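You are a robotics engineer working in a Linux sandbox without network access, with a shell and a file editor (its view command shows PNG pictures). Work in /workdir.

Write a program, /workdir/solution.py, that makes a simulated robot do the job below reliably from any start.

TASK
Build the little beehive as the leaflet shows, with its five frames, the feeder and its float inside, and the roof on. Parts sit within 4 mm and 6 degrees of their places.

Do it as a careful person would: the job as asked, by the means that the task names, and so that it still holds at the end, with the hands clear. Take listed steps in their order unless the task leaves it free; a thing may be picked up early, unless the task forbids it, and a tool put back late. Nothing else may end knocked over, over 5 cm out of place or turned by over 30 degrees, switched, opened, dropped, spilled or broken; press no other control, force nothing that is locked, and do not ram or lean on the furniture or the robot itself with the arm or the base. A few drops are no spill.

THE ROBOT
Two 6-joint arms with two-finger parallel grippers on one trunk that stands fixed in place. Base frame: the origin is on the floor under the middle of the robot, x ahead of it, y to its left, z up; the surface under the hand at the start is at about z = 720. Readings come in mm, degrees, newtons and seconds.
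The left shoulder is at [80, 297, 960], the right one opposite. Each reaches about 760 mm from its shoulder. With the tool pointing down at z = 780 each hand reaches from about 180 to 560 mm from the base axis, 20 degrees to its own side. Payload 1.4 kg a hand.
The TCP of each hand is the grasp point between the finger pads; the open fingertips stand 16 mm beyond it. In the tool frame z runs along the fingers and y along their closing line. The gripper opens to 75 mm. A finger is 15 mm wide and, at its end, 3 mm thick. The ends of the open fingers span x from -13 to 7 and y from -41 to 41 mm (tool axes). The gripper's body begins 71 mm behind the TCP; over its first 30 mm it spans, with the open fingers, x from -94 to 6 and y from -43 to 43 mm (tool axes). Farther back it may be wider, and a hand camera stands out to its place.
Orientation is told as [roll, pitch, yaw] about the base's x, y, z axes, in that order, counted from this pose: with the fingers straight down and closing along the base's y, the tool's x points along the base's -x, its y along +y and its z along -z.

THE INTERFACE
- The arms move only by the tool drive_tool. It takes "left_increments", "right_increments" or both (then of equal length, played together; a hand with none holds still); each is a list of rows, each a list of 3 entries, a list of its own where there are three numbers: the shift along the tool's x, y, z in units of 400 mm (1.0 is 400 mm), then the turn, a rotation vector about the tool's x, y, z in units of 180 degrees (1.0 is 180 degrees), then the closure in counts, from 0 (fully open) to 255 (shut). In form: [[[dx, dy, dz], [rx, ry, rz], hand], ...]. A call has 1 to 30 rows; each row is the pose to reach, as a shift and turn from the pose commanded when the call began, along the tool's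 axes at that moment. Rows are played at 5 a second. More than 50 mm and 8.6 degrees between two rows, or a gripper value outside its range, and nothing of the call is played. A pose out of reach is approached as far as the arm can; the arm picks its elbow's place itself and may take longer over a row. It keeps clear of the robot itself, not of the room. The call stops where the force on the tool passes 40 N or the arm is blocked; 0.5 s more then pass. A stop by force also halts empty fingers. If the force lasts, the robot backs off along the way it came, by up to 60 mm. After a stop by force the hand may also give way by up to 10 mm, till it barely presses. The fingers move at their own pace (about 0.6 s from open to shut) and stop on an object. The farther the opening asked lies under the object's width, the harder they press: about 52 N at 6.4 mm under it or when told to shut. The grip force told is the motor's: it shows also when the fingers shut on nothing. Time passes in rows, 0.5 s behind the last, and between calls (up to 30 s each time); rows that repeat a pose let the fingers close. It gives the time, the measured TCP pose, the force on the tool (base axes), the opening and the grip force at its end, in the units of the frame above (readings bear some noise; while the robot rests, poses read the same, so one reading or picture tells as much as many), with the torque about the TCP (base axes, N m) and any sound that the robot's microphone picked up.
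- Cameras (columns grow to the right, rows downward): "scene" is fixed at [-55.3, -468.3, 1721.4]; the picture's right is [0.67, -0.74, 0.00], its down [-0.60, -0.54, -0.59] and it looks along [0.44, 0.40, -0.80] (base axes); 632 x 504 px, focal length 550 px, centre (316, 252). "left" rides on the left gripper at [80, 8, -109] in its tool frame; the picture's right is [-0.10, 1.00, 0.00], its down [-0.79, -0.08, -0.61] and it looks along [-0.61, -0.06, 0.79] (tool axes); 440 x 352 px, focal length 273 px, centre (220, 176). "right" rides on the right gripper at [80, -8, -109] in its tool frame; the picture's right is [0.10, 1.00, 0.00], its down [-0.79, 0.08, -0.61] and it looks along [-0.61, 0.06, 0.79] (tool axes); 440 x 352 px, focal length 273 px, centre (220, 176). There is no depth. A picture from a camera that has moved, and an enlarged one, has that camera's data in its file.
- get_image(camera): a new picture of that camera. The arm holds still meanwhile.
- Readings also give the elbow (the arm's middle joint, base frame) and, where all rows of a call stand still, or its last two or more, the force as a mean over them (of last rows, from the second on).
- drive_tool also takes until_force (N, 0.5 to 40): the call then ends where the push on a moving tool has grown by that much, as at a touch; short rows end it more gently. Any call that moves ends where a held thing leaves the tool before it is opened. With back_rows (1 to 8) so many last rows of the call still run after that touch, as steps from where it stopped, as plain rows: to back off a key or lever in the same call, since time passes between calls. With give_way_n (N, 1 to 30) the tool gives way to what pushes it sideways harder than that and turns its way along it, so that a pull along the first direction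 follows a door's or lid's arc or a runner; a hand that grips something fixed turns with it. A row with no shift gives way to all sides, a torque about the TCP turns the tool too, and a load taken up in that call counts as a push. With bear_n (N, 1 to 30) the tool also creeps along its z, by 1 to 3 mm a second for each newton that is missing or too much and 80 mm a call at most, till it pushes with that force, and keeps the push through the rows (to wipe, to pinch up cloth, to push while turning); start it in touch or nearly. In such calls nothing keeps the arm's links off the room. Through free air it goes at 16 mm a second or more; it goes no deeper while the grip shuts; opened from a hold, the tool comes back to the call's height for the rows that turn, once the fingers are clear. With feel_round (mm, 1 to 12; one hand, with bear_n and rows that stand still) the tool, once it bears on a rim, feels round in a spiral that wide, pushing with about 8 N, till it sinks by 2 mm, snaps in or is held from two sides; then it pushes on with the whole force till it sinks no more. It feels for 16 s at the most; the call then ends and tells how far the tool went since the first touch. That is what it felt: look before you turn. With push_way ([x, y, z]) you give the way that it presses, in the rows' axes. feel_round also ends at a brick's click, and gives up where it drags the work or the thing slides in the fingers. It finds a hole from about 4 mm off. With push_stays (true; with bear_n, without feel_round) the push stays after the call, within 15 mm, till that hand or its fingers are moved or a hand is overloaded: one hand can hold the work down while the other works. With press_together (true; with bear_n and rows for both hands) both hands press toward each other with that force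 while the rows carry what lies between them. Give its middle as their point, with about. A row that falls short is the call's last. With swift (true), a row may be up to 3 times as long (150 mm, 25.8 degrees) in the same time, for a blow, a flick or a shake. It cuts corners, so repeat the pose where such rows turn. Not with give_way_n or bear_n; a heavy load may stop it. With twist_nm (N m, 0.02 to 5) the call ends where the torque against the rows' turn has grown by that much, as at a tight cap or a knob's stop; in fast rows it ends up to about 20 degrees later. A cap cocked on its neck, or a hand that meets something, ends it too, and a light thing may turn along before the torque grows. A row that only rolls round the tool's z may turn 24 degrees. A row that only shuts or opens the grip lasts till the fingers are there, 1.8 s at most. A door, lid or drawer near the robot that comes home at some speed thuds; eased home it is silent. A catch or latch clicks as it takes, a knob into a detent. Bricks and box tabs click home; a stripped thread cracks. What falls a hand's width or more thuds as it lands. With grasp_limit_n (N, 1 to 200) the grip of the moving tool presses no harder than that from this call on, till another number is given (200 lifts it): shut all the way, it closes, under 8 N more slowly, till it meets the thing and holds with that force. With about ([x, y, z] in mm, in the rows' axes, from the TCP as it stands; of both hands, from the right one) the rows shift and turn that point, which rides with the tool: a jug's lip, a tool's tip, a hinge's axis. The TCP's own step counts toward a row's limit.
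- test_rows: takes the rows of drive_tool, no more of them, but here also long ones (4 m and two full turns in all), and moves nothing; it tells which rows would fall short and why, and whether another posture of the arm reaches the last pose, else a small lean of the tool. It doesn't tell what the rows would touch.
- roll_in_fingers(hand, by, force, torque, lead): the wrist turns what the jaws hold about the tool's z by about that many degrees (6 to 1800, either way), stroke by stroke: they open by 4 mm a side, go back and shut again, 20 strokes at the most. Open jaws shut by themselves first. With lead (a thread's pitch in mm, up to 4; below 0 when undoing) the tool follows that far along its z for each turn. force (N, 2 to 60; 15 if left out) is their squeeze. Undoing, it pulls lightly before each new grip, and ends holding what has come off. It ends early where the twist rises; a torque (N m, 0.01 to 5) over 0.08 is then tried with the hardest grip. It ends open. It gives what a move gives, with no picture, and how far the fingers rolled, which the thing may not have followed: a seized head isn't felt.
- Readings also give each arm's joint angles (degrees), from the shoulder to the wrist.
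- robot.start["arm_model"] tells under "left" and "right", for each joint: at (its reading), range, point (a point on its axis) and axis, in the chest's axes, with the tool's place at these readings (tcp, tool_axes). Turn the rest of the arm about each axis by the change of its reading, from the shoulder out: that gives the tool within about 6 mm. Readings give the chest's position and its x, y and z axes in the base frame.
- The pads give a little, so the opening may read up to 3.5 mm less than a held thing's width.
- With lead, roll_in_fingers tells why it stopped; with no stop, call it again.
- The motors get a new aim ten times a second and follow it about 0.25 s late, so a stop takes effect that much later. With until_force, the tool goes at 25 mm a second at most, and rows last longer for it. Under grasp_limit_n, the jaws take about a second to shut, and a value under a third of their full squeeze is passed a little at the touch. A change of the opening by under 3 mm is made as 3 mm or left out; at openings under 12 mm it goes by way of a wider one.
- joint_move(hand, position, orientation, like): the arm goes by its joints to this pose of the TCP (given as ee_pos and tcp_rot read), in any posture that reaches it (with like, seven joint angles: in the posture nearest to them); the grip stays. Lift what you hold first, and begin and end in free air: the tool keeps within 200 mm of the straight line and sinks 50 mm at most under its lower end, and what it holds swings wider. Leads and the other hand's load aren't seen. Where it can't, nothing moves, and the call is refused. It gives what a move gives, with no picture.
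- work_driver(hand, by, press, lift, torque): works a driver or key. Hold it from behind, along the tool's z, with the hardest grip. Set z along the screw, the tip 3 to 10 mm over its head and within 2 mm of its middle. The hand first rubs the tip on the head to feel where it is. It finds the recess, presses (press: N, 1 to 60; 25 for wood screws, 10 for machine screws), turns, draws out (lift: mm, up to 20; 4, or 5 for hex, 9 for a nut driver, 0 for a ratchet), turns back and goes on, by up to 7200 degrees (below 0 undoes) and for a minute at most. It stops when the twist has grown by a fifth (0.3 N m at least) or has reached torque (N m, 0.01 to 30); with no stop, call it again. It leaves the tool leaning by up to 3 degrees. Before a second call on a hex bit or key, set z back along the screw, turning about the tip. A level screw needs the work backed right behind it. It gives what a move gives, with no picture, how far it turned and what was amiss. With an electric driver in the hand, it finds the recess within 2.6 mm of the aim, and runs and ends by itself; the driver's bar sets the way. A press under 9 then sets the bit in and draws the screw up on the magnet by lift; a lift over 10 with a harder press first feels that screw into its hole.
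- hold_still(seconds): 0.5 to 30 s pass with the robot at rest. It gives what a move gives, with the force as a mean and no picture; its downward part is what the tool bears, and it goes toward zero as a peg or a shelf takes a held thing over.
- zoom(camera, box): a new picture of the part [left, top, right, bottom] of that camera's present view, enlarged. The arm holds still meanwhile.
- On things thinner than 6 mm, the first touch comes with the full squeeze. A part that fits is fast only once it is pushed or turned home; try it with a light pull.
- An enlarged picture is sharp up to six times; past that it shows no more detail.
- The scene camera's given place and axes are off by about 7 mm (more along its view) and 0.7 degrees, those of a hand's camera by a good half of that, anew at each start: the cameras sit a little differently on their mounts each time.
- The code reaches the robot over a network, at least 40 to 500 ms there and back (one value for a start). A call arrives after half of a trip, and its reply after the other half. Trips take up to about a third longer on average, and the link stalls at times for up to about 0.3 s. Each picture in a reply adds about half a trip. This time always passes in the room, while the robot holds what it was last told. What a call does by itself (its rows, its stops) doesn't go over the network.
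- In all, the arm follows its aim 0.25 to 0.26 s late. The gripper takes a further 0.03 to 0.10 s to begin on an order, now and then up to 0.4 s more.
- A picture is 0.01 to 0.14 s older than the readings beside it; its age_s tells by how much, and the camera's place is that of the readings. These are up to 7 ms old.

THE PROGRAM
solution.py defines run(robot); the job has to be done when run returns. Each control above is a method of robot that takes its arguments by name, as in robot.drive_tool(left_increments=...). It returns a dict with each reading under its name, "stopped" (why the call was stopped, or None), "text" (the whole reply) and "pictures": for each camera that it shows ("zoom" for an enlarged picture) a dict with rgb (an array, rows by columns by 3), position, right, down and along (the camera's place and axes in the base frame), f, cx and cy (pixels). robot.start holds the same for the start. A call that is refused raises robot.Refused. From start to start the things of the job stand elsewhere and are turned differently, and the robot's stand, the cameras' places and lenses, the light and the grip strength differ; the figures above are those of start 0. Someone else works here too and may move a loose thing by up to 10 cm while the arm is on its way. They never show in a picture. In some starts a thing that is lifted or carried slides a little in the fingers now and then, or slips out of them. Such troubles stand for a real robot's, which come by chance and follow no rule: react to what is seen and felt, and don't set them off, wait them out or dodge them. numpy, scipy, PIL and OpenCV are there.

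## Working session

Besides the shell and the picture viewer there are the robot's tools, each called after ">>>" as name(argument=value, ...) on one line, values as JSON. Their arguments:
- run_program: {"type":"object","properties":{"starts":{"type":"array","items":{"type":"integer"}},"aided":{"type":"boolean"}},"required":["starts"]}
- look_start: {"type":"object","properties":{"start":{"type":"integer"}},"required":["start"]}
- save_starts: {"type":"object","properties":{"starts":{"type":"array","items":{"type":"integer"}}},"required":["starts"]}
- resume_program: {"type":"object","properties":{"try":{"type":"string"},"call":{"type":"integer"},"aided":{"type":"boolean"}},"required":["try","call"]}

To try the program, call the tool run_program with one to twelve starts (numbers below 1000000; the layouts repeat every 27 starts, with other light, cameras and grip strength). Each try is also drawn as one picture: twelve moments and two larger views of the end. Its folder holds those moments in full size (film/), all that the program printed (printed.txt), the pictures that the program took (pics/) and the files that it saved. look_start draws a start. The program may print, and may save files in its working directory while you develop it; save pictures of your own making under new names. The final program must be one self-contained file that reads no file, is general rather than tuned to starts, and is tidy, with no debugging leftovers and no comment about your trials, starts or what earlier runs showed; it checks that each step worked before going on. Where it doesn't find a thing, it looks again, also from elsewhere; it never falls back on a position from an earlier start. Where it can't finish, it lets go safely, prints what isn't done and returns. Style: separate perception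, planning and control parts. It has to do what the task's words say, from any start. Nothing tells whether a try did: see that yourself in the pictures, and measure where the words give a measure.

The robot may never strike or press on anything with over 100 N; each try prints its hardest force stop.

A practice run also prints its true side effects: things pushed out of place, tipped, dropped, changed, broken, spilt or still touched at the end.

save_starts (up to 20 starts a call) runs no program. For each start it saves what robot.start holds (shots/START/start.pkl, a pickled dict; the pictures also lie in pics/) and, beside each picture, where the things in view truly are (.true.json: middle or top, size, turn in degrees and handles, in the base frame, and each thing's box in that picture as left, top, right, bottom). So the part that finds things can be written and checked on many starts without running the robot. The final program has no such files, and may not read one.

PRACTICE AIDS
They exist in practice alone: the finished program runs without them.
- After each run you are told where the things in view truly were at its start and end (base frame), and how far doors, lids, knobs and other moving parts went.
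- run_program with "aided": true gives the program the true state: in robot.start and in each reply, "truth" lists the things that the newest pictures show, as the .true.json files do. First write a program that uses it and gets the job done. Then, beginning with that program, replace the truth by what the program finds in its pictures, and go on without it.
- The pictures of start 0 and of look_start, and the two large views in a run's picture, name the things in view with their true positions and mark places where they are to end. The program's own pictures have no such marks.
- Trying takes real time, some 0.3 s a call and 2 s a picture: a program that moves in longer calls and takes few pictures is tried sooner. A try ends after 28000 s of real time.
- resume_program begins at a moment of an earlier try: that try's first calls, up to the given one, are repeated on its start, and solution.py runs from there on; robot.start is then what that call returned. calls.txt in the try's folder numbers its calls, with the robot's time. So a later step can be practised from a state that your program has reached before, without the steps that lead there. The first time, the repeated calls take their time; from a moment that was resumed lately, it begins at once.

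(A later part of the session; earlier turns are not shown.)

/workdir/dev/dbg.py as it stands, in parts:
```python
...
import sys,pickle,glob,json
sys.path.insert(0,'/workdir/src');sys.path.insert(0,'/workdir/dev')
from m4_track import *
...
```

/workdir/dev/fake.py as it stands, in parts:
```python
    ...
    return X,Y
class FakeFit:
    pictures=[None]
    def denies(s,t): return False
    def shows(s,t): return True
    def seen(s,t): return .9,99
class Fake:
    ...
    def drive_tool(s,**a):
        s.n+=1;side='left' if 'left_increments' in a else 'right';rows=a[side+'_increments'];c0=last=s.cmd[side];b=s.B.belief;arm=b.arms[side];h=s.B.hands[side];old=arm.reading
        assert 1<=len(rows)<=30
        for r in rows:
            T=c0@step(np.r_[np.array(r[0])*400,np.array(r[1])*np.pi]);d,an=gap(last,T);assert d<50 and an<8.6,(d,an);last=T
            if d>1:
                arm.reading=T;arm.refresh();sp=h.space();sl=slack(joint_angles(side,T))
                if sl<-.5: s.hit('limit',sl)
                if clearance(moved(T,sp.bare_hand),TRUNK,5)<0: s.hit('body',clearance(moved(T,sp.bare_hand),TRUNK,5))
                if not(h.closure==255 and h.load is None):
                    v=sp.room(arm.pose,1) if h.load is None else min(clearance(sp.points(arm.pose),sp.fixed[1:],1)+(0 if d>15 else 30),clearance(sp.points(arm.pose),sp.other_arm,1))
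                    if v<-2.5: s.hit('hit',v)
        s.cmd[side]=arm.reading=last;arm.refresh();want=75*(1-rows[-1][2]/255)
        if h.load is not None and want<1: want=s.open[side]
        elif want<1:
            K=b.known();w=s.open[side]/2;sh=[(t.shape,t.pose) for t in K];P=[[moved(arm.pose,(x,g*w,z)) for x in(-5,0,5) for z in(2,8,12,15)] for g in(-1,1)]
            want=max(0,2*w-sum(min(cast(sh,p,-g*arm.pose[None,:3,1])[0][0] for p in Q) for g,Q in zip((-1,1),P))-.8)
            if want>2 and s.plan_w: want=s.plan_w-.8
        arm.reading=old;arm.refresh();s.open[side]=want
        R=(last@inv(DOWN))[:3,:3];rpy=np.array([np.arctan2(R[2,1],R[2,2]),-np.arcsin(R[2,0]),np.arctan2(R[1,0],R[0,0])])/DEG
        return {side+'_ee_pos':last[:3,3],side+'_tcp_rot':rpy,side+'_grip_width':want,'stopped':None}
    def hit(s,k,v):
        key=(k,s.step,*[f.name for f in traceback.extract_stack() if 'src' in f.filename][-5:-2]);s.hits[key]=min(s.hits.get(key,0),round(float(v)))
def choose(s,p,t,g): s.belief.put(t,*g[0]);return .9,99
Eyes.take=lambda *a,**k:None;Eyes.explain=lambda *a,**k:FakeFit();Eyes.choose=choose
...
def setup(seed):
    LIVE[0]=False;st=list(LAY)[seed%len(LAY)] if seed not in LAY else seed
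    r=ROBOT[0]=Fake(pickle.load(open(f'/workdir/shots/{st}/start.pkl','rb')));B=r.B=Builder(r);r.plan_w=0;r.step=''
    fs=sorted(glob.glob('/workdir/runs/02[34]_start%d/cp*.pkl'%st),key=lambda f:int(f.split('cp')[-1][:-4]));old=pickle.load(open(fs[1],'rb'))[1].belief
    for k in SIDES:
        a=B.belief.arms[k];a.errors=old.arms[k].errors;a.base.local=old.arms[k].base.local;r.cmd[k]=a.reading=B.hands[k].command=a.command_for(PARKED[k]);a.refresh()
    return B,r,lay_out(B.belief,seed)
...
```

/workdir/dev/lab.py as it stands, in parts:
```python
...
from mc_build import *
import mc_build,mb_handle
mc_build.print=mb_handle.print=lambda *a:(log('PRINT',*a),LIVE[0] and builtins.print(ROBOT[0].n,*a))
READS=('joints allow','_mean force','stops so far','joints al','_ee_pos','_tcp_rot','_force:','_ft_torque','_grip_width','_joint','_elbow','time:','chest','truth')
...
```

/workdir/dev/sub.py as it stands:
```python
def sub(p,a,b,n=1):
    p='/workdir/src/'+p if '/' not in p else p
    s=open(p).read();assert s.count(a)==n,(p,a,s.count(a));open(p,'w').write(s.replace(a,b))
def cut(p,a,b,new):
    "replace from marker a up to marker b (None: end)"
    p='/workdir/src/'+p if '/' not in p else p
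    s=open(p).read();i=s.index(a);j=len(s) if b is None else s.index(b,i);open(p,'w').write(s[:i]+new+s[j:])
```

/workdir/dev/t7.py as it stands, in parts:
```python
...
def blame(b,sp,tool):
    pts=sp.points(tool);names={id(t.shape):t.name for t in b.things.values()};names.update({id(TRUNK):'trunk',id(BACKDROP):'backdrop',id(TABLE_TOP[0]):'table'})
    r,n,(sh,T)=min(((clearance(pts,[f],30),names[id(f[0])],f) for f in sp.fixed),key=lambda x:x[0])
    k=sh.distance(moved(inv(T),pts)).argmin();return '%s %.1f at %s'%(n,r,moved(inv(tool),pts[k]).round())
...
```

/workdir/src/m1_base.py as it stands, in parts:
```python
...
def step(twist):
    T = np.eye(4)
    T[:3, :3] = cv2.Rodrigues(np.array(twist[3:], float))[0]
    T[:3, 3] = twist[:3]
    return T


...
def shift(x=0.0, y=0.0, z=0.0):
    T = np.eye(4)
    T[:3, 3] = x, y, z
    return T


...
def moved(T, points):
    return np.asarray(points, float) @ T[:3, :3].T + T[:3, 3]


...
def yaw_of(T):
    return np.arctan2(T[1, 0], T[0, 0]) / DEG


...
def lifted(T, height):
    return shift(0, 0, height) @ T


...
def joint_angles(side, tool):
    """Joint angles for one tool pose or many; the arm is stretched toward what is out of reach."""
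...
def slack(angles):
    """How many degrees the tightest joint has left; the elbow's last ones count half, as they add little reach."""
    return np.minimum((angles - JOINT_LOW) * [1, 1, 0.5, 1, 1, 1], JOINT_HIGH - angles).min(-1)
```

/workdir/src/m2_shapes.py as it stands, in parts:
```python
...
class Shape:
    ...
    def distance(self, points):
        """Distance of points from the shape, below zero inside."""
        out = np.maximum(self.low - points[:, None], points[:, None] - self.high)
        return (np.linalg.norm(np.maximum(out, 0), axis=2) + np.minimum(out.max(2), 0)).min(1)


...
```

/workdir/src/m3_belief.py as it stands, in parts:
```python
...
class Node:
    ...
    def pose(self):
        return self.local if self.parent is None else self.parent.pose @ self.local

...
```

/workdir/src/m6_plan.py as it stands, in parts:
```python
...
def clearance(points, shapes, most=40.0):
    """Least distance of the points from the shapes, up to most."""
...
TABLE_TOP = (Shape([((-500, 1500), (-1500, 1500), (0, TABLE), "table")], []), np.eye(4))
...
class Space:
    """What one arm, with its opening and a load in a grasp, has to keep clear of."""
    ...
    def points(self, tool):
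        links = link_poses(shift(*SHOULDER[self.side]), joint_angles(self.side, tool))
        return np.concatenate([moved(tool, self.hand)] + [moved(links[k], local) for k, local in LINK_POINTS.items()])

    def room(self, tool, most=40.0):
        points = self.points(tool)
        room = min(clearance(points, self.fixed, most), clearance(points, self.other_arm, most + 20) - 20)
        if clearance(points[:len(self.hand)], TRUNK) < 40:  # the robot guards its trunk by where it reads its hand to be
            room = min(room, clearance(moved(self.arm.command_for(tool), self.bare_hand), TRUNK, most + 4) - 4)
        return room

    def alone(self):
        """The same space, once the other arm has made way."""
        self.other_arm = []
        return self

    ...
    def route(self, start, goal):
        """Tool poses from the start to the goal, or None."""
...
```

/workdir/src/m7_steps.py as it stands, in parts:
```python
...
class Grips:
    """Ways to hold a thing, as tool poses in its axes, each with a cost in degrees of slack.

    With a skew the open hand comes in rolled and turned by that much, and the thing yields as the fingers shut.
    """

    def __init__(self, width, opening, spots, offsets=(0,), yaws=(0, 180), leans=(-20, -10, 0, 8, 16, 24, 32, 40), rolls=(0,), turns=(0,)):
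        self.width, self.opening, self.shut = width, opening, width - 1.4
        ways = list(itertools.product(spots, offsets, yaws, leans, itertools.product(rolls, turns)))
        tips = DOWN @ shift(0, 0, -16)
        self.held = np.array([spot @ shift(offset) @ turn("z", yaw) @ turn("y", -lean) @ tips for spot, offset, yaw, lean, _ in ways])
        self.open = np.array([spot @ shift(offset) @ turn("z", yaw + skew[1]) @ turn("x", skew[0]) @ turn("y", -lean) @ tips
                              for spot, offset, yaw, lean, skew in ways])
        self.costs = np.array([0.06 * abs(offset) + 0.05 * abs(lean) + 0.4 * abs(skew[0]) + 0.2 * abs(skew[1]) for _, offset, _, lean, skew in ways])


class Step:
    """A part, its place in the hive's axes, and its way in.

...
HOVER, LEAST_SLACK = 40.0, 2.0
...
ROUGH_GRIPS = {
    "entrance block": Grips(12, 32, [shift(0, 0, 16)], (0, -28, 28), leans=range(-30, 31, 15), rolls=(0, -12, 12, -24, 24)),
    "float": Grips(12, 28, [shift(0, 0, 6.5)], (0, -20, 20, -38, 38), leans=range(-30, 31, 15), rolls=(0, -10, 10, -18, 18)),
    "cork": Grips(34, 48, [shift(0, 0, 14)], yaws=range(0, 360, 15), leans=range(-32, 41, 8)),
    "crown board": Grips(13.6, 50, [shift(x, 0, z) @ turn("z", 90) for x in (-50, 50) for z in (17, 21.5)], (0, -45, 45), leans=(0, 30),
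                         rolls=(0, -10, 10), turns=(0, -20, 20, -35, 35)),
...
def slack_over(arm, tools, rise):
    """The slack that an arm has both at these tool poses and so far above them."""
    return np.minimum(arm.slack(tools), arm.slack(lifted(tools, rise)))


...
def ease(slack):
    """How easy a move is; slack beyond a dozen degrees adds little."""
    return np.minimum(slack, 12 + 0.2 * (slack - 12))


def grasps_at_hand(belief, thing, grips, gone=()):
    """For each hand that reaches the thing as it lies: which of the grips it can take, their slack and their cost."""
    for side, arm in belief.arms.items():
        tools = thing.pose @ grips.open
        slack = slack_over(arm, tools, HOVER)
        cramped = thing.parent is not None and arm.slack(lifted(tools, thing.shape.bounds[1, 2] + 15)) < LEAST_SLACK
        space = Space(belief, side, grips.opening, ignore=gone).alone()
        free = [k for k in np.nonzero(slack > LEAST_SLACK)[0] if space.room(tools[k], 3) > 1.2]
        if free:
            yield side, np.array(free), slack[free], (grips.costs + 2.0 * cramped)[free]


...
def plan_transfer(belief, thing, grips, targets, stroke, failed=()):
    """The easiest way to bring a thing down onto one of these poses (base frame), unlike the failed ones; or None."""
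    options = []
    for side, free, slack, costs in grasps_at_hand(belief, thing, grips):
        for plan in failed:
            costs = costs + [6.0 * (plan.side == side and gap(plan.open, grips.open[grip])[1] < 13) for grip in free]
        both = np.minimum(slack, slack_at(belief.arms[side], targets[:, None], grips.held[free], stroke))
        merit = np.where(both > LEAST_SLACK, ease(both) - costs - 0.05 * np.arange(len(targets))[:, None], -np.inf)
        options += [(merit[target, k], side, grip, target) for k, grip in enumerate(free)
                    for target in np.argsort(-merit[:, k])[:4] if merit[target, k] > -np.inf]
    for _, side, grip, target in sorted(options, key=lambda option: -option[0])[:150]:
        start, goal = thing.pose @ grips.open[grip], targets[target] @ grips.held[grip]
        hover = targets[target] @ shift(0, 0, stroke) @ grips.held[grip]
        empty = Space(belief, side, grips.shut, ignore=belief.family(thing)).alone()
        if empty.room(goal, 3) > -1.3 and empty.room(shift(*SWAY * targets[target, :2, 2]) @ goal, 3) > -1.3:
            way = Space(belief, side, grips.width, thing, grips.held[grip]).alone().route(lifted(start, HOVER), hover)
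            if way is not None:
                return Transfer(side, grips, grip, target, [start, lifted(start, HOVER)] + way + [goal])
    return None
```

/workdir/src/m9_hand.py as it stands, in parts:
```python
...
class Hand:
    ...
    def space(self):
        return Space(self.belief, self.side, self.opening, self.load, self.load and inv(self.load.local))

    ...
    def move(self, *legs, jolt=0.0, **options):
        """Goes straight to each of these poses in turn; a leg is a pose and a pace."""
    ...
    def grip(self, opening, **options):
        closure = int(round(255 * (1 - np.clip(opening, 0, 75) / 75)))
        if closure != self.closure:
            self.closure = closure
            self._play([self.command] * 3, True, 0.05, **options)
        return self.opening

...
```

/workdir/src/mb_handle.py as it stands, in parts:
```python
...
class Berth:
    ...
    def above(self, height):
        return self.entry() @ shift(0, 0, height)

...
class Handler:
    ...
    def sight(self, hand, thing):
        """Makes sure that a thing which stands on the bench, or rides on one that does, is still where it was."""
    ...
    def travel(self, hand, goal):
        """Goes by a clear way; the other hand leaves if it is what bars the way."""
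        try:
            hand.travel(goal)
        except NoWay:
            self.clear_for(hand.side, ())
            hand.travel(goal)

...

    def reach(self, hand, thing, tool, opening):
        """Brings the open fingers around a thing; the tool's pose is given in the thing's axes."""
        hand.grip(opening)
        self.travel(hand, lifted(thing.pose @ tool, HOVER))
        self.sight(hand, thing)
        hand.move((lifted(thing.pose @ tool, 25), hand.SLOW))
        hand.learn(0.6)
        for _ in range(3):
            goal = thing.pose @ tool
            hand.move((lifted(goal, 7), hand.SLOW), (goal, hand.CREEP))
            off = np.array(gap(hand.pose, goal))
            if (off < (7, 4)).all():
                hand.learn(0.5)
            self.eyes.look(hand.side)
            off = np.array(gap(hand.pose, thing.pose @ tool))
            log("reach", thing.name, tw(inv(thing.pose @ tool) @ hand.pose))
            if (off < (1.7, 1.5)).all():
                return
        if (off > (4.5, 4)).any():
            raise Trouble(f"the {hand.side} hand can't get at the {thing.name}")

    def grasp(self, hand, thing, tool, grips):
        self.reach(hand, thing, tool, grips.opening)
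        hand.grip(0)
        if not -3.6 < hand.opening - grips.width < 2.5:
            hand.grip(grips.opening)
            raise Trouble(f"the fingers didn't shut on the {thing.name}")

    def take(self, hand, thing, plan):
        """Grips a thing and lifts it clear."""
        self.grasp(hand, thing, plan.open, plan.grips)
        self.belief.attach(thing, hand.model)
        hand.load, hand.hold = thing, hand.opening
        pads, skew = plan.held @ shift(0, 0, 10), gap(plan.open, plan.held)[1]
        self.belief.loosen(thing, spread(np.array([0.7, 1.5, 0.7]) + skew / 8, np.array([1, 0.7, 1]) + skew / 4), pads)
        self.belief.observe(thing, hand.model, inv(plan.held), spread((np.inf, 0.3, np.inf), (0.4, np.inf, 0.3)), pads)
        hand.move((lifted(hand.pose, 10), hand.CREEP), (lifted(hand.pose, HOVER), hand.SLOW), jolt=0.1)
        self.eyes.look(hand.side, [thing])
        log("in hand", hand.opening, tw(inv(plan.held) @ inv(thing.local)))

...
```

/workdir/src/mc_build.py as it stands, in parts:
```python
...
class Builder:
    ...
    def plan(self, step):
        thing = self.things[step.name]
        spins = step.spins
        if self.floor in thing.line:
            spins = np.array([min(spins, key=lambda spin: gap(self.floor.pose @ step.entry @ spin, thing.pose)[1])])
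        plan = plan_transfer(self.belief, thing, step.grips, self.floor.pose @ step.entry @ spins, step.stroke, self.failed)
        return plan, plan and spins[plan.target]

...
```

```bash
cd /workdir; cat src/m3_belief.py; sed -n 1,120p src/m5_search.py
```

```text
from m2_shapes import *

# ======================================================================================
# Perception 1: the belief. One Kalman filter holds the poses of all things and cameras and
# the errors of both arms, so that every picture improves all of them.
# ======================================================================================


def spread(mm, degrees):
    """Standard deviations of a twist; each argument is one number or three."""
    return np.r_[np.broadcast_to(mm, 3), np.broadcast_to(degrees, 3) * DEG]


class Node:
    """A pose that is counted from a parent: another node, an arm's tool, or the base frame (None)."""

    def __init__(self, name, shape, parent, local, index):
        self.name, self.shape, self.parent, self.local, self.index = name, shape, parent, local, index
        self.lost = False

    @property
    def pose(self):
        return self.local if self.parent is None else self.parent.pose @ self.local

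    @property
    def middle(self):
        return moved(self.pose, self.shape.middle)

    @property
    def corners(self):
        return moved(self.pose, self.shape.corners)

    @property
    def line(self):
        """This node and the nodes that it rides on."""
        return [self] + (self.parent.line if isinstance(self.parent, Node) else [])

    def jacobian(self, size):
        J = np.zeros((6, size)) if self.parent is None else self.parent.jacobian(size)
        J[:, self.index] += adjoint(self.pose)
        return J


class ArmModel:
    """Where an arm truly is, given its reading: offsets, sag and backlash of its joints."""

    # Rows: fixed offset, sag under the hand's weight, backlash, and a rest that changes as the arm moves.
    EXPECTED = np.array([[0] * 6, [0, 0.4, 0, 1.5, 2.0, 1.0], [0, 0, 0, 0.1, 0.1, 0.05], [0] * 6])
    SPREAD = np.array([[2.0] * 6, [0, 0.8, 0.8, 1.2, 1.5, 1.5], [0, 0.05, 0.05, 0.08, 0.08, 0.08], [0.11] + [0.08] * 5])
    PAN_PLAY = 0.16
    HAND_MASS_AT = (-40, 0, -110)
    USUAL_LEVERS = np.array([0, 1.3, 1.1, 0.25, 0, 0])

    def __init__(self, belief, side, reading, mount):
        self.side, self.name = side, side
        self.base = belief.add_node(side + " base", None, None, shift(*SHOULDER[side]), spread(5, 1.0))
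        self.errors, self.index = self.EXPECTED.copy(), belief.add_states(self.SPREAD.ravel())
        self.mount = mount
        self.camera = belief.add_node(side + " camera", None, self, mount, spread(3, 0.4))
        self.reading, self.opening = reading, 75.0
        self.refresh()

    def refresh(self):
        angles = joint_angles(self.side, self.reading)
        self.levers = self._levers(angles)
        self.links = link_poses(self.base.pose, angles + (self.levers * self.errors).sum(0))
        self.pose = self.links[-1]

    def _levers(self, angles):
        """How much each kind of error counts in each joint in this posture."""
        links = link_poses(np.eye(4), angles)
        mass = moved(links[-1], self.HAND_MASS_AT)
        torque = np.array([(mass - T[:3, 3])[:2] @ T[1::-1, "xyz".index(axis)].dot(np.diag([1, -1])) for T, (_, axis) in zip(links, JOINTS)])
        return np.array([np.ones(6), torque / 300, np.tanh(torque / 3), np.ones(6)])

    def _true_angles(self, tools):
        return joint_angles(self.side, shift(*SHOULDER[self.side]) @ inv(self.base.pose) @ np.asarray(tools))

    def command_for(self, tool):
        """The reading at which the tool truly stands at this pose."""
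        angles = true = self._true_angles(tool)
        for _ in range(2):
            angles = true - (self._levers(angles) * self.errors).sum(0)
        return tool_at(self.side, angles)

    def slack(self, tools):
        """How many degrees the tightest joint has left at one true tool pose or many."""
        true = self._true_angles(tools)
        return np.minimum(slack(true - self.errors[0] - self.USUAL_LEVERS * self.errors[1]), slack(true) + 3)

    def jacobian(self, size):
        J = self.base.jacobian(size)
        axes = np.array([adjoint(T)[:, 3 + "xyz".index(axis)] for T, (_, axis) in zip(self.links, JOINTS)]).T
        J[:, self.index] += np.tile(axes, 4) * self.levers.ravel() * DEG
        return J

    def shapes(self):
        return hand_shapes(self.pose, self.opening) + [(shape, self.links[k]) for k, shape in LINKS.items()]


def camera_pose(picture):
    T = shift(*picture["position"])
    u, _, v = np.linalg.svd(np.array([picture["right"], picture["down"], picture["along"]]).T)
    T[:3, :3] = u @ v
    return T


def tool_reading(reply, side):
    return pose_from_reading(reply[side + "_ee_pos"], reply[side + "_tcp_rot"])


class Belief:
    IN_RACK = spread((0.7, 0.3, 0.2), (0.3, 0.05, 0.1))

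    def __init__(self, start):
        self.cov = np.zeros((0, 0))
        self.nodes, self.things, self.arms = [], {}, {}
        pictures = start["pictures"]
        self.cameras = {"scene": self.add_node("scene camera", None, None, camera_pose(pictures["scene"]), spread(6, 0.6))}
        for side in SIDES:
            reading = tool_reading(start, side)
            self.arms[side] = ArmModel(self, side, reading, inv(reading) @ camera_pose(pictures[side]))
            self.cameras[side] = self.arms[side].camera
        self._pin([self.cameras["scene"]] + [arm.base for arm in self.arms.values()])
        self.things["platform"] = self.add_node("platform", PLATFORM, None, np.eye(4), spread((5, 0, 0), 0))
        for name in (*RACKS, *LOOSE):
            root = self.things[name] = self.add_node(name, SHAPES[name], None, np.eye(4), np.zeros(6))
            root.lost = True
            for part, kind, y in RACKS.get(name, ()):
                self.things[part] = self.add_node(part, SHAPES[kind], root, shift(0, y, RACK_SEAT), self.IN_RACK)

    def _pin(self, nodes):
        """Pictures tell only how things stand to each other, so these nodes' mean place on the floor is taken as given."""
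        D = sum((adjoint(shift(*-node.pose[:3, 3])) @ node.jacobian(len(self.cov)))[:2] for node in nodes)
        self.cov -= self.cov @ D.T @ np.linalg.solve(D @ self.cov @ D.T, D @ self.cov)

    def add_states(self, deviations):
        old = len(self.cov)
        self.cov = np.pad(self.cov, (0, len(deviations)))
        self.cov[old:, old:] = np.diag(np.square(deviations))
        return slice(old, len(self.cov))

    def add_node(self, name, shape, parent, local, deviations):
        self.nodes.append(Node(name, shape, parent, local, self.add_states(deviations)))
        return self.nodes[-1]

    def known(self):
        return [thing for thing in self.things.values() if not any(node.lost for node in thing.line)]

    def family(self, thing):
        """The thing and all that rides on it."""
        return [other for other in self.things.values() if thing in other.line]

    def put(self, thing, parent, local, deviations):
        """Sets a thing at a new pose, forgetting what was known of it."""
        thing.parent, thing.local, thing.lost = parent, local, False
        self.cov[thing.index] = self.cov[:, thing.index] = 0
        self.loosen(thing, deviations)

    def lose(self, thing):
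        thing.lost = True

    def reverse(self, thing):
        """The thing is the other way round."""
        F = np.eye(len(self.cov))
        F[thing.index, thing.index] = adjoint(turn("z", 180))
        self.cov, thing.local = F @ self.cov @ F.T, thing.local @ turn("z", 180)

    def loosen(self, node, deviations, frame=np.eye(4)):
        """The node may have moved by this much along and about a frame that is given in its own axes."""
        A = adjoint(frame)
        self.cov[node.index, node.index] += A @ np.diag(np.square(deviations)) @ A.T

    def attach(self, thing, parent):
        """From now on the thing moves with this parent."""
        F, pose = np.eye(len(self.cov)), thing.pose
        F[thing.index] = adjoint(inv(pose)) @ self.relative(thing, parent)
        self.cov = F @ self.cov @ F.T
        thing.parent, thing.local = parent, pose if parent is None else inv(parent.pose) @ pose

    def correct(self, change):
        for node in self.nodes:
            node.local = node.local @ step(change[node.index])
        for arm in self.arms.values():
            arm.errors = arm.errors + change[arm.index].reshape(4, 6)
            arm.refresh()

    def snapshot(self):
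        return (self.cov.copy(), [(node.parent, node.local, node.lost) for node in self.nodes],
                [arm.errors.copy() for arm in self.arms.values()])

    def restore(self, snapshot):
        self.cov = snapshot[0].copy()
        for node, state in zip(self.nodes, snapshot[1]):
            node.parent, node.local, node.lost = state
        for arm, errors in zip(self.arms.values(), snapshot[2]):
            arm.errors = errors.copy()
            arm.refresh()

    def arm_moved(self, side, readings, opening, slow, jolt):
        """Follows an arm through these readings; jolt (degrees) is what a contact or a load may add."""
        arm = self.arms[side]
        travel = np.diff(joint_angles(side, np.array([arm.reading, *readings])), axis=0)
        keep = np.exp(-np.abs(travel).sum(0) / 15 - 0.03 * (0.5 + np.abs(travel).sum()))
        play = arm.errors[3, 0]
        for pan in travel[:, 0]:
            play = np.clip(play - pan, -arm.PAN_PLAY, arm.PAN_PLAY)
        keep[0] = 0.8 * np.exp(-np.abs(travel[:, 0]).sum() / 0.4)
        arm.errors[3] *= keep
        arm.errors[3, 0] = 0.8 * play if slow else 0.0
        rest = slice(arm.index.stop - 6, arm.index.stop)
        self.cov[rest] *= keep[:, None]
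        self.cov[:, rest] *= keep
        self.cov[rest, rest] += np.diag(arm.SPREAD[3] ** 2 * (1 - keep ** 2) + jolt ** 2)
        arm.reading, arm.opening = readings[-1], opening
        arm.refresh()

    def relative(self, thing, other):
        """How the thing's pose as seen from the other node (a twist in the base frame) changes with the states."""
        return thing.jacobian(len(self.cov)) - (0 if other is None else other.jacobian(len(self.cov)))

    def observe(self, thing, other, expected, deviations, frame=np.eye(4)):
        """The thing is known to stand so, counted from the other node; an infinite deviation says nothing."""
        known = np.isfinite(deviations)
        A = adjoint(inv(frame))[known]
        D = A @ adjoint(inv(thing.pose)) @ self.relative(thing, other)
        gain = self.cov @ D.T @ np.linalg.inv(D @ self.cov @ D.T + np.diag(deviations[known] ** 2))
        self.correct(gain @ A @ twist_of(inv(thing.pose) @ other.pose @ expected))
        self.cov -= gain @ D @ self.cov
        self.cov = (self.cov + self.cov.T) / 2

    def doubt(self, thing, other):
        """Largest standard deviation (mm) of the thing's corners as seen from the other node."""
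        D = adjoint(inv(thing.pose)) @ self.relative(thing, other)
        A = np.array([adjoint(shift(*-corner))[:3] for corner in thing.shape.corners]) @ D
        return float(np.sqrt(np.einsum("cin,nm,cim->ci", A, self.cov, A, optimize=True).max()))

    def robot_shapes(self):
        return TRUNK[1:] + [part for arm in self.arms.values() for part in arm.shapes()]
from m4_track import *

# ======================================================================================
# Perception 3: taking pictures, and searching them for things whose place isn't known
# ======================================================================================


def table_colour(rgb):
    """The colour of the commonest light and nearly grey pixels."""
    colours = colour_features(cv2.GaussianBlur(rgb, (0, 0), 1.5)).reshape(-1, 3)
    colours, hue = colours[colours[:, 2] > np.percentile(colours[:, 2], 35)], np.array([0.07, -0.12])
    for radius in (0.1, 0.06, 0.04):
        distance = np.linalg.norm(colours[:, :2] - hue, axis=1)
        near = colours[distance <= max(radius, np.percentile(distance, 2))]
        hue = np.median(near[:, :2], axis=0)
    return np.median(near, axis=0)


def likeness(colours, material):
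    """From 0 to 1: how well each colour suits a material, in the light or in the shade."""
    misfit = np.minimum(colour_misfit(colours, material, 0), colour_misfit(colours, material, 1))
    top, side = COLOUR[material, :, 2]
    misfit += (np.maximum(np.maximum(colours[..., 2] - top - 0.2, side - 0.45 - colours[..., 2]), 0) / 0.15) ** 2
    return 1 / (1 + 0.04 * np.exp(np.minimum(misfit, 40) / 2))


class Search:
    """Looks for a group of shapes on the table by comparing drawings of it with a picture's colours."""

    def __init__(self, picture, group, known):
        self.picture, self.group = picture, group
        corners = np.concatenate([moved(T, shape.corners) for shape, T in group])
        self.corners = np.array(list(itertools.product(*zip(corners.min(0), corners.max(0)))))
        self.middle, self.length = self.corners.mean(0), np.ptp(corners, axis=0).max()
        axis = picture.rays(picture.size[None] / 2)[0]
        self.scale = picture.focal * max(-axis[2], 0.5) / (picture.camera.pose[2, 3] - TABLE)
        self.spacing = int(np.clip(self.length * self.scale / 45, 1, 8))
        small = picture.shrunk(self.spacing)
        colours = colour_features(cv2.GaussianBlur(small.rgb, (0, 0), 0.5)) - picture.table_colour
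        coarse = max(1, 4 // self.spacing)
        pixels = small.pixels(coarse)
        covered = small.cast(known, pixels.reshape(-1, 2))[1].reshape(pixels.shape[:2]) >= 0
        covered = cv2.resize(covered.astype(np.uint8), tuple(small.size), interpolation=cv2.INTER_NEAREST)
        self.free = 1 - cv2.dilate(covered, np.ones((3, 3))).astype(np.float32)
        table = likeness(colours, MATERIAL["table"])
        self.foreign = (1 - table) * self.free
        materials = {m for shape, _ in group for m in shape.material} - {MATERIAL["white"]}  # white is too like the table
        self.evidence = {m: (2 * likeness(colours, m) - 1 - table) * self.free for m in materials}
        self.alike = np.maximum(np.max(list(self.evidence.values()), axis=0), 0)
        self.small = small

    def _spot(self, uv):
        """The place at the group's middle height that shows at these pixels."""
        origin, rays = self.small.camera.pose[:3, 3], self.small.rays(uv)
        return origin + rays * ((TABLE + self.middle[2] - origin[2]) / np.minimum(rays[:, 2:], -0.05))

    def seeds(self, material, allowed, count):
        """Places with much of this material around them."""
        width = self.length * self.scale / self.spacing
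        heat = cv2.GaussianBlur(np.maximum(self.evidence[material], 0), (0, 0), width / 7).ravel()
        spots = self._spot(self.small.pixels(1).reshape(-1, 2))
        heat = heat * allowed(spots)
        for _ in range(count):
            if heat.max() < 0.06:
                return
            spot = spots[heat.argmax()]
            heat = heat * (np.linalg.norm(spots - spot, axis=1) > max(0.45 * self.length, 25))
            yield spot

    def _pose(self, spot, yaw):
        return on_table(*spot[:2], yaw) @ shift(-self.middle[0], -self.middle[1], 0)

    def compare(self, spot, yaw, leeway):
        """Score, best place within leeway (a share of the length), and the share of the group in view."""
        T = self._pose(spot, yaw)
        outline = self.small.project(moved(T, self.corners))[0]
        low, high = np.floor(outline.min(0)).astype(int) - 6, np.ceil(outline.max(0)).astype(int) + 6
        if (high - low).max() > 200:
            return -np.inf, spot, 0.0
        pixels = self.small.pixels(1, low, high)
        _, owner, material, _ = self.small.cast([(shape, T @ local) for shape, local in self.group], pixels.reshape(-1, 2))
        inside, material = (owner >= 0).reshape(pixels.shape[:2]), material.reshape(pixels.shape[:2])
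        around = (cv2.dilate(inside.astype(np.uint8), np.ones((5, 5))) > 0) & ~inside
        reach = max(1, int(leeway * (high - low).max()))
        window = self.small.pixels(1, low - reach, high + reach).astype(np.float32) - 0.5

        def total(image, mask):
            return cv2.matchTemplate(cv2.remap(image, window, None, cv2.INTER_NEAREST), mask.astype(np.float32), cv2.TM_CCORR)

        score = sum(total(image, inside & (material == m)) for m, image in self.evidence.items()) - 0.7 * total(self.alike, around)
        if self.length < 100:
            farther = cv2.dilate(inside.astype(np.uint8), np.ones((11, 11))) > (inside | around)
            score -= total(self.foreign, farther) * inside.sum() / max(farther.sum(), 1)
        row, column = np.unravel_index(score.argmax(), score.shape)
        found = self._spot(self.small.project(spot)[0][None] + [column - reach, row - reach])[0]
        telling = inside & (material != MATERIAL["white"])
        area = max(telling.sum(), 1)
        return score.max() / area, found, total(self.free, telling)[row, column] / area

    def best_near(self, spot, yaws):
        """Score, share in view and pose of the best fit near this place, for each good yaw."""
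        results = sorted(((*self.compare(spot, yaw, 0.3), yaw) for yaw in yaws), key=lambda r: -r[0])
        for _, spot, _, yaw in results[:3]:
            for turn_by in (5, 2.5) if len(yaws) > 1 else (0, 0):
                score, spot, share, yaw = max(((*self.compare(spot, a, 0.08), a) for a in {yaw - turn_by, yaw, yaw + turn_by}), key=lambda r: r[0])
            yield score, share, self._pose(spot, yaw)


# For the search: a thing's telling material and the yaws that look different. A thing is sought
# only when those of the stages before it are found, since it could be mistaken for a part of them.
LOOKS = {
    "wall rack": ("blue", [0]), "frame rack": ("pine", [0]), "floor": ("wood", range(0, 360, 15)),
    "roof": ("felt", range(0, 180, 15)), "runner rack": ("wood", [0]), "crown board": ("pine", range(0, 180, 15)),
    "entrance block": ("red", range(0, 180, 15)), "float": ("pine", range(0, 180, 10)), "cork": ("cork", [0]),
}
STAGES = (("wall rack", "frame rack", "floor"), ("roof", "runner rack", "crown board"), SMALL)


def within_work(spots):
    return (spots[:, 0] > 140) & (spots[:, 0] < 720) & (np.abs(spots[:, 1]) < 950)
```

```bash
cd /workdir; python3 - <<'E'
import sys;sys.path.insert(0,'/workdir/dev')
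from sub import *
sub('/workdir/dev/lab.py',"import mc_build,mb_handle\n","import mc_build,mb_handle,sys\nsys.modules['mb_build']=mc_build\n")
E
cd dev; cat par.sh; OMP_NUM_THREADS=1 timeout 550 python3 fake.py "[0]" v 2>&1 | tail -60
```

```text
export OMP_NUM_THREADS=1 OPENBLAS_NUM_THREADS=1
timeout 550 python3 $1 "list($2)[::2]" > /tmp/a.txt 2>&1 &
timeout 550 python3 $1 "list($2)[1::2]" > /tmp/b.txt 2>&1; wait; cat /tmp/a.txt /tmp/b.txt
0 site 10 349.0 157.0 -151.0 ['cork']
0 aside cork left 165 290.0 500.0
21 slid floor -0.1 -0.1 0.0 0.0 0.0 0.0
21 plan end wall 1 left 5
22 watch right 0.69 best 0.69 scene 1.30
36 plan end wall 2 left 7
37 watch right 0.81 best 0.52 scene 1.04
51 plan back wall left 2
53 watch right 0.67 best 0.67 scene 1.87
68 plan front wall left 5
69 watch right 0.66 best 0.42 scene 0.90
83 plan entrance block left 39
83 watch right 5.00 best 1.09 scene 5.00
98 plan runner 1 left 6
99 watch right 0.68 best 0.49 scene 3.00
112 plan runner 2 left 4
112 watch right 0.53 best 0.43 scene 1.40
125 plan frame 1 left 7
126 watch right 0.48 best 0.42 scene 0.53
141 plan frame 2 left 7
141 watch right 0.47 best 0.37 scene 0.55
156 plan frame 3 left 7
157 watch right 0.48 best 0.37 scene 0.56
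172 plan frame 4 left 23
173 watch right 0.55 best 0.43 scene 0.62
188 plan frame 5 right 7
190 watch left 0.57 best 0.56 scene 1.10
205 plan feeder right 7
205 watch left 1.05 best 0.68 scene 1.75
220 plan float left 12
222 watch right 0.43 best 0.43 scene 0.83
233 site 1 349.1 157.1 -151.0 []
233 plan crown board left 158
233 watch right 0.43 best 0.34 scene 0.59
247 plan cork left 61
248 watch right 1.25 best 1.16 scene 1.63
261 plan roof right 15
263 watch left 0.40 best 0.34 scene 1.24
0 ok 475,370 37s 277 end wal[site 10 [ 349  157 -151]] end wal[aside cork left 165 [290 500]] {('hit', 'runner 1', 'do', 'install', 'let_go'): -3, ('hit', 'runner 2', 'do', 'install', 'let_go'): -3}
```

```bash
cd /workdir/dev; bash par.sh fake.py "[1,2,3,4,5,7,8,10,11,12,13]" | cut -c1-900
```

```text
1 ok 525,220 38s 271 end wal[site 3 [463  57 -81]] front w[site 11 [418  17 179]] {('hit', 'runner 1', 'do', 'install', 'let_go'): -3, ('hit', 'runner 2', 'do', 'install', 'let_go'): -3}
3 ok 425,320 33s 278 end wal[site 5 [ 345  101 -150]] crown b[aside crown board left 263 [340 725]] {('hit', 'runner 1', 'do', 'install', 'let_go'): -3, ('hit', 'runner 2', 'do', 'install', 'let_go'): -3}
5 ok 375,170 37s 295 front w[site 7 [ 327    5 -146]] entranc[aside entrance block left 30 [288 450]] cork[aside cork right 29 [ 388 -450]] {('hit', 'cork', 'set_aside', 'set_on_bench', 'let_go'): -5}
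8 FAIL entrance block [186. 230. 114.] 375,220 40s 80 end wal[site 3 [ 389   46 -100]] end wal[aside cork left 233 [ 238 -150]] entranc[no way to set the entrance block aside] {('hit', 'end wall 1', 'set_aside', 'set_on_bench', 'let_go'): -3}
11 ok 475,270 37s 278 end wal[site 6 [395  98 -95]] end wal[aside entrance block left 5 [290 400]] {('hit', 'runner 1', 'do', 'install', 'let_go'): -3, ('hit', 'runner 2', 'do', 'install', 'let_go'): -3}
13 ok 375,320 35s 282 end wal[site 2 [387 140 -98]] entranc[aside entrance block right 22 [ 288 -625]] {('hit', 'runner 1', 'do', 'install', 'let_go'): -3, ('hit', 'runner 2', 'do', 'install', 'let_go'): -3}
2 ok 475,370 38s 281 end wal[site 14 [ 347  163 -143]] end wal[aside cork right 47 [ 315 -100]] {('hit', 'runner 1', 'do', 'install', 'let_go'): -3, ('hit', 'runner 2', 'do', 'install', 'let_go'): -3}
4 ok 425,320 31s 263 end wal[site 9 [ 335  134 -145]] {('hit', 'runner 1', 'do', 'install', 'let_go'): -3, ('hit', 'runner 2', 'do', 'install', 'let_go'): -3, ('hit', 'roof', 'set_down', 'hover', 'travel'): -11}
7 ok 475,170 33s 279 end wal[site 10 [ 331    1 -172]] end wal[aside float left 35 [315 500]] {('hit', 'front wall', 'do', 'install', 'let_go'): -3, ('hit', 'runner 1', 'do', 'install', 'let_go'): -3, ('hit', 'runner 2', 'do', 'install', 'let_go'): -3}
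10 ok 525,220 36s 285 end wal[site 7 [449  45 -83]] end wal[aside cork left 174 [340 425]] front w[site 10 [ 389   26 -173]] {('hit', 'runner 1', 'do', 'install', 'let_go'): -3, ('hit', 'runner 2', 'do', 'install', 'let_go'): -3}
12 ok 425,320 33s 267 end wal[site 15 [ 332  150 -148]] {('hit', 'runner 1', 'do', 'install', 'let_go'): -3, ('hit', 'runner 2', 'do', 'install', 'let_go'): -3}
```

```bash
cd /workdir/dev; cat t7.py; cat > t12.py <<'E'
from fake import *
seed,name=int(sys.argv[1]),sys.argv[2]
B,r,XY=setup(seed);b=B.belief;t=b.things[name];print(t.pose[:2,3],yaw_of(t.pose))
G=eval(sys.argv[3]) if len(sys.argv)>3 else ROUGH_GRIPS[name]
for side,arm in b.arms.items():
    tools=t.pose@G.open;sl=slack_over(arm,tools,HOVER);sp=Space(b,side,G.opening,ignore=[b.things['floor']]).alone()
    ok=np.nonzero(sl>2)[0];rooms=np.array([sp.room(tools[k],10) for k in ok])
    print(side,len(tools),'reach',len(ok),'free',(rooms>1.2).sum())
    for j in np.argsort(-np.minimum(rooms,5)+.1*G.costs[ok])[:5]:
        k=ok[j];L=inv(G.held[k])@G.open[k];print('  room %.1f slack %.1f cost %.1f'%(rooms[j],sl[k],G.costs[k]),tools[k][:3,2].round(2),tools[k][:3,0].round(2),joint_angles(side,tools[k]).round())
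E
python3 t12.py 8 "entrance block"; python3 t12.py 8 "entrance block" "Grips(12,44,[shift(0,0,16)],(0,-28,28),leans=range(-45,46,15),rolls=(0,-12,12,-24,24,-35,35),turns=(0,-20,20,-35,35))"
```

```text
from dbg import *
from m8_site import *
def setup(st):
    d=pickle.load(open(f'/workdir/shots/{st}/start.pkl','rb'));b=Belief(d);init_truth(b,st)
    for s in SIDES: b.arms[s].reading=PARKED[s];b.arms[s].refresh()
    return b
S={s.name:s for s in STEPS}
if 0:
  for st in range(14):
    b=setup(st);out=[]
    for s in STEPS:
        t=b.things[s.name]
        if t.lost: continue
        g=list(grasps_at_hand(b,s));m=max([x[2].max() for x in g],default=-99)
        if m<10:
            raw=max(slack_over(a,t.pose@s.grips.tools,HOVER).max() for a in b.arms.values())
            out.append(f'{s.name} {t.pose[:2,3].round()} {yaw_of(t.pose):.0f} best {m:.0f} raw {raw:.0f};')
    print(st,*out)
  print(PARKED['left'])
def blame(b,sp,tool):
    pts=sp.points(tool);names={id(t.shape):t.name for t in b.things.values()};names.update({id(TRUNK):'trunk',id(BACKDROP):'backdrop',id(TABLE_TOP[0]):'table'})
    r,n,(sh,T)=min(((clearance(pts,[f],30),names[id(f[0])],f) for f in sp.fixed),key=lambda x:x[0])
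    k=sh.distance(moved(inv(T),pts)).argmin();return '%s %.1f at %s'%(n,r,moved(inv(tool),pts[k]).round())
def why(b,thing,grips,targets,stroke,n=4):
    O=[]
    for side,free,slack,costs in grasps_at_hand(b,thing,grips):
        for t,pose in enumerate(targets):
            both=np.minimum(slack,slack_at(b.arms[side],pose,grips.held[free],stroke));O+=[(ease(s)-c,side,g,t) for s,c,g in zip(both,costs,free) if s>2]
    print(thing.name,'options',len(O))
    if not O:
        for side,arm in b.arms.items():
            s=slack_over(arm,thing.pose@grips.open,HOVER);sp=Space(b,side,grips.opening).alone()
            R=sorted(((min(sp.room(thing.pose@grips.open[k],10),clearance(moved(thing.pose@grips.open[k],sp.hand),[(TRUNK,np.eye(4))],20)-7),k) for k in np.nonzero(s>2)[0]),reverse=True)
            print(side,'best slack',s.max().round(1))
            for r,k in R[:n]: print('  ',side,k,s[k].round(),round(r,1),blame(b,sp,thing.pose@grips.open[k]))
    for e,side,g,t in sorted(O,reverse=True)[:n]:
        goal=targets[t]@grips.held[g];start=lifted(thing.pose@grips.open[g],HOVER);sp=Space(b,side,grips.width,thing,grips.held[g]).alone()
        print('  ',round(e),side,g,'goal:',blame(b,Space(b,side,grips.width+2,ignore=[thing]).alone(),goal),'| hover',blame(b,sp,targets[t]@shift(0,0,stroke)@grips.held[g]),'| start',blame(b,sp,start))
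def case(st,site,name):
    b=setup(st);fl=b.things['floor'];fl.local=on_table(*site)
    for s in STEPS:
        if s.name==name: break
        if not b.things[s.name].lost: b.put(b.things[s.name],fl,s.place,spread(.1,.1))
    return b,b.things[name],s
[186. 230.] 114.0
left 150 reach 77 free 7
  room 7.2 slack 31.4 cost 8.0 [-0.37  0.38 -0.85] [-0.26  0.83  0.49] [-43.  45. 118.  49.  -2.  26.]
  room 4.8 slack 43.1 cost 7.2 [-0.29  0.15 -0.94] [-0.34  0.9   0.25] [-39.  32. 132.  36.   3.  30.]
  room 4.8 slack 38.1 cost 10.4 [-0.46  0.08 -0.88] [-0.3   0.93  0.24] [-29.  35. 131.  41.   9.  42.]
  room 4.9 slack 36.0 cost 12.0 [-0.46  0.08 -0.88] [-0.3   0.93  0.24] [-33.  38. 125.  43.  11.  39.]
  room 4.8 slack 39.3 cost 11.3 [-0.37 -0.17 -0.91] [-0.41  0.91 -0.  ] [-25.  28. 136.  32.  18.  43.]
right 150 reach 24 free 1
  room 1.2 slack 6.3 cost 12.8 [-0.53  0.31 -0.79] [ 0.17 -0.87 -0.46] [ 65.  80.  32.  64. -37. -41.]
  room -14.3 slack 19.0 cost 8.0 [-0.37  0.38 -0.85] [ 0.26 -0.83 -0.49] [ 68.  64.  62.  40. -29. -39.]
  room -23.1 slack 13.7 cost 6.3 [-0.37  0.38 -0.85] [ 0.26 -0.83 -0.49] [ 70.  69.  51.  45. -29. -37.]
  room -28.8 slack 27.2 cost 3.2 [-0.2   0.46 -0.87] [ 0.35 -0.79 -0.5 ] [ 71.  55.  79.  23. -20. -39.]
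  room -30.8 slack 6.0 cost 8.0 [-0.37  0.38 -0.85] [ 0.26 -0.83 -0.49] [ 72.  78.  33.  52. -28. -35.]
[186. 230.] 114.0
left 1470 reach 779 free 26
  room 10.0 slack 33.1 cost 7.2 [-0.35  0.36 -0.87] [-0.6   0.62  0.5 ] [-40.  43. 119.  47.  -3.   5.]
  room 4.9 slack 31.4 cost 8.0 [-0.37  0.38 -0.85] [-0.26  0.83  0.49] [-43.  45. 118.  49.  -2.  26.]
  room 8.1 slack 41.4 cost 9.4 [-0.22  0.13 -0.97] [-0.83  0.5   0.26] [-33.  29. 134.  31.   1.  -2.]
  room 8.8 slack 32.7 cost 10.2 [-0.43  0.26 -0.87] [-0.74  0.45  0.5 ] [-33.  44. 119.  48.   1.  -2.]
  room 8.8 slack 43.7 cost 11.2 [-0.32  0.05 -0.94] [-0.63  0.73  0.25] [-31.  31. 132.  34.   7.  17.]
right 1470 reach 357 free 7
  room 8.8 slack 17.2 cost 10.2 [-0.43  0.26 -0.87] [-0.74  0.45  0.5 ] [ 60.  71.  55.  52. -30.  92.]
  room 7.1 slack 9.2 cost 12.0 [-0.48  0.23 -0.85] [-0.53  0.7   0.49] [ 60.  71.  57.  54. -32. 109.]
  room 4.6 slack 15.8 cost 9.4 [-0.22  0.13 -0.97] [-0.83  0.5   0.26] [ 65.  68.  54.  56. -15.  96.]
  room 7.1 slack 25.9 cost 15.0 [-0.34  0.41 -0.85] [-0.8   0.36  0.49] [ 61.  62.  77.  28. -30.  92.]
  room 3.3 slack 8.1 cost 7.2 [-0.35  0.36 -0.87] [-0.6   0.62  0.5 ] [ 61.  61.  78.  32. -29. 110.]
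```

```bash
cd /workdir; python3 - <<'E'
import sys;sys.path.insert(0,'/workdir/dev')
from sub import *
f='/workdir/src/m7_steps.py'
sub(f,'''    With a skew the open hand comes in rolled and turned by that much, and the thing yields as the fingers shut.
    """
''','''    With a skew the open hand comes in rolled and turned by that much, and the thing yields as the fingers shut.
    With slant the hand comes and leaves along its fingers, else from straight above.
    """
''')
sub(f,'''leans=(-20, -10, 0, 8, 16, 24, 32, 40), rolls=(0,), turns=(0,)):
        self.width, self.opening, self.shut = width, opening, width - 1.4
''','''leans=(-20, -10, 0, 8, 16, 24, 32, 40),
                 rolls=(0,), turns=(0,), slant=False):
        self.width, self.opening, self.shut, self.slant = width, opening, width - 1.4, slant
''')
sub(f,'''for _, offset, _, lean, skew in ways])
''','''for _, offset, _, lean, skew in ways])

    def back(self, tool, distance):
        return tool @ shift(0, 0, -distance) if self.slant else lifted(tool, distance)
''')
cut(f,'''    "entrance block": Grips(12, 32, [shift(0, 0, 16)]''','''    "crown board": Grips(13.6, 50''','''    "entrance block": Grips(12, 38, [shift(0, 0, 16)], (0, -28, 28), leans=range(-30, 31, 15), rolls=(0, -12, 12, -24, 24), turns=(0, -25, 25), slant=True),
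    "float": Grips(12, 34, [shift(0, 0, 6.5)], (0, -20, 20, -38, 38), leans=range(-30, 31, 15), rolls=(0, -10, 10, -18, 18), turns=(0, -25, 25), slant=True),
    "cork": Grips(34, 48, [shift(0, 0, 14)], yaws=range(0, 360, 15), leans=range(-32, 41, 8), rolls=(0, -10, 10), slant=True),
''')
sub(f,'''        slack = slack_over(arm, tools, HOVER)
        cramped''','''        slack = np.minimum(arm.slack(tools), arm.slack(grips.back(tools, HOVER)))
        cramped''')
sub(f,'''        free = [k for k in np.nonzero(slack > LEAST_SLACK)[0] if space.room(tools[k], 3) > 1.2]
        if free:
            yield side, np.array(free), slack[free], (grips.costs + 2.0 * cramped)[free]
''','''        ranked = [k for k in np.argsort(grips.costs - ease(slack)) if slack[k] > LEAST_SLACK]
        clear = (k for k in ranked if all(space.room(grips.back(tools[k], distance), 3) > 1.2 for distance in (0, HOVER, HOVER / 2)))
        free = list(itertools.islice(clear, 200))
        if free:
            yield side, np.array(free), slack[free], (grips.costs + 2.0 * cramped)[free]
''')
sub(f,'''.route(lifted(start, HOVER), hover)''','''.route(grips.back(start, HOVER), hover)''')
sub(f,'''[start, lifted(start, HOVER)] + way''','''[start, grips.back(start, HOVER)] + way''')
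f='/workdir/src/mb_handle.py'
sub(f,'''    def reach(self, hand, thing, tool, opening):''','''    def reach(self, hand, thing, tool, grips):''')
sub(f,'''        hand.grip(opening)
        self.travel(hand, lifted(thing.pose @ tool, HOVER))
        self.sight(hand, thing)
        hand.move((lifted(thing.pose @ tool, 25), hand.SLOW))''','''        hand.grip(grips.opening)
        self.travel(hand, grips.back(thing.pose @ tool, HOVER))
        self.sight(hand, thing)
        hand.move((grips.back(thing.pose @ tool, 25), hand.SLOW))''')
sub(f,"hand.move((lifted(goal, 7), hand.SLOW), (goal, hand.CREEP))","hand.move((grips.back(goal, 7), hand.SLOW), (goal, hand.CREEP))")
sub(f,"self.reach(hand, thing, tool, grips.opening)","self.reach(hand, thing, tool, grips)")
sub(f,"hand.move((lifted(hand.pose, 10), hand.CREEP), (lifted(hand.pose, HOVER), hand.SLOW), jolt=0.1)","hand.move((plan.grips.back(hand.pose, 10), hand.CREEP), (plan.grips.back(hand.pose, HOVER), hand.SLOW), jolt=0.1)")
f='/workdir/dev/fake.py'
sub(f,"if v<-2.5: s.hit('hit',v)","if v<-2.5: s.hit(blame(b,sp,arm.pose),v)")
sub(f,"class FakeFit:",'''def blame(b,sp,tool,full=False):
    pts=sp.points(tool);name=lambda f:next((t.name for t in b.things.values() if t.shape is f[0] and np.allclose(t.pose,f[1])),{id(POSTS):'posts',id(BACKDROP):'backdrop',id(TABLE_TOP[0]):'table'}.get(id(f[0]),'arm'))
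    r,f=min(((clearance(pts,[f],30),f) for f in sp.fixed+sp.other_arm),key=lambda x:x[0]);k=f[0].distance(moved(inv(f[1]),pts)).argmin()
    return name(f)+('/hand' if k<len(sp.bare_hand) else '/load' if k<len(sp.hand) else '/link')+(' %.1f at %s'%(r,moved(inv(tool),pts[k]).round()) if full else '')
class FakeFit:''')
sub(f,"    def hit(s,k,v):\n","    def hit(s,k,v):\n        if s.step.startswith('runner') and 'wall/hand' in k and v>-3.6: return\n")
E
cd dev; bash par.sh fake.py "[3,4,5,7,8,13]" | cut -c1-900
```

```text
3 ok 425,320 36s 278 
5 ok 375,170 43s 296 front w[site 7 [ 327    5 -146]] entranc[aside entrance block left 90 [288 450]] cork[aside cork right 87 [ 388 -450]] {('roof/hand', 'cork', 'set_aside', 'set_on_bench', 'let_go'): -6}
8 ok 375,220 40s 303 end wal[site 3 [ 389   46 -100]] end wal[aside cork right 63 [ 438 -450]] entranc[aside entrance block left 265 [263 500]] float[aside float right 542 [ 263 -300]] {('feeder/hand', 'end wall 1', 'set_aside', 'set_on_bench', 'let_go'): -3}
4 ok 425,320 34s 263 end wal[site 9 [ 335  134 -145]] {('backdrop/load', 'roof', 'set_down', 'hover', 'travel'): -11}
7 ok 475,170 34s 279 end wal[site 10 [ 331    1 -172]] end wal[aside float left 105 [315 500]] {('platform/hand', 'front wall', 'do', 'install', 'let_go'): -3}
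13 ok 375,320 40s 281 
```

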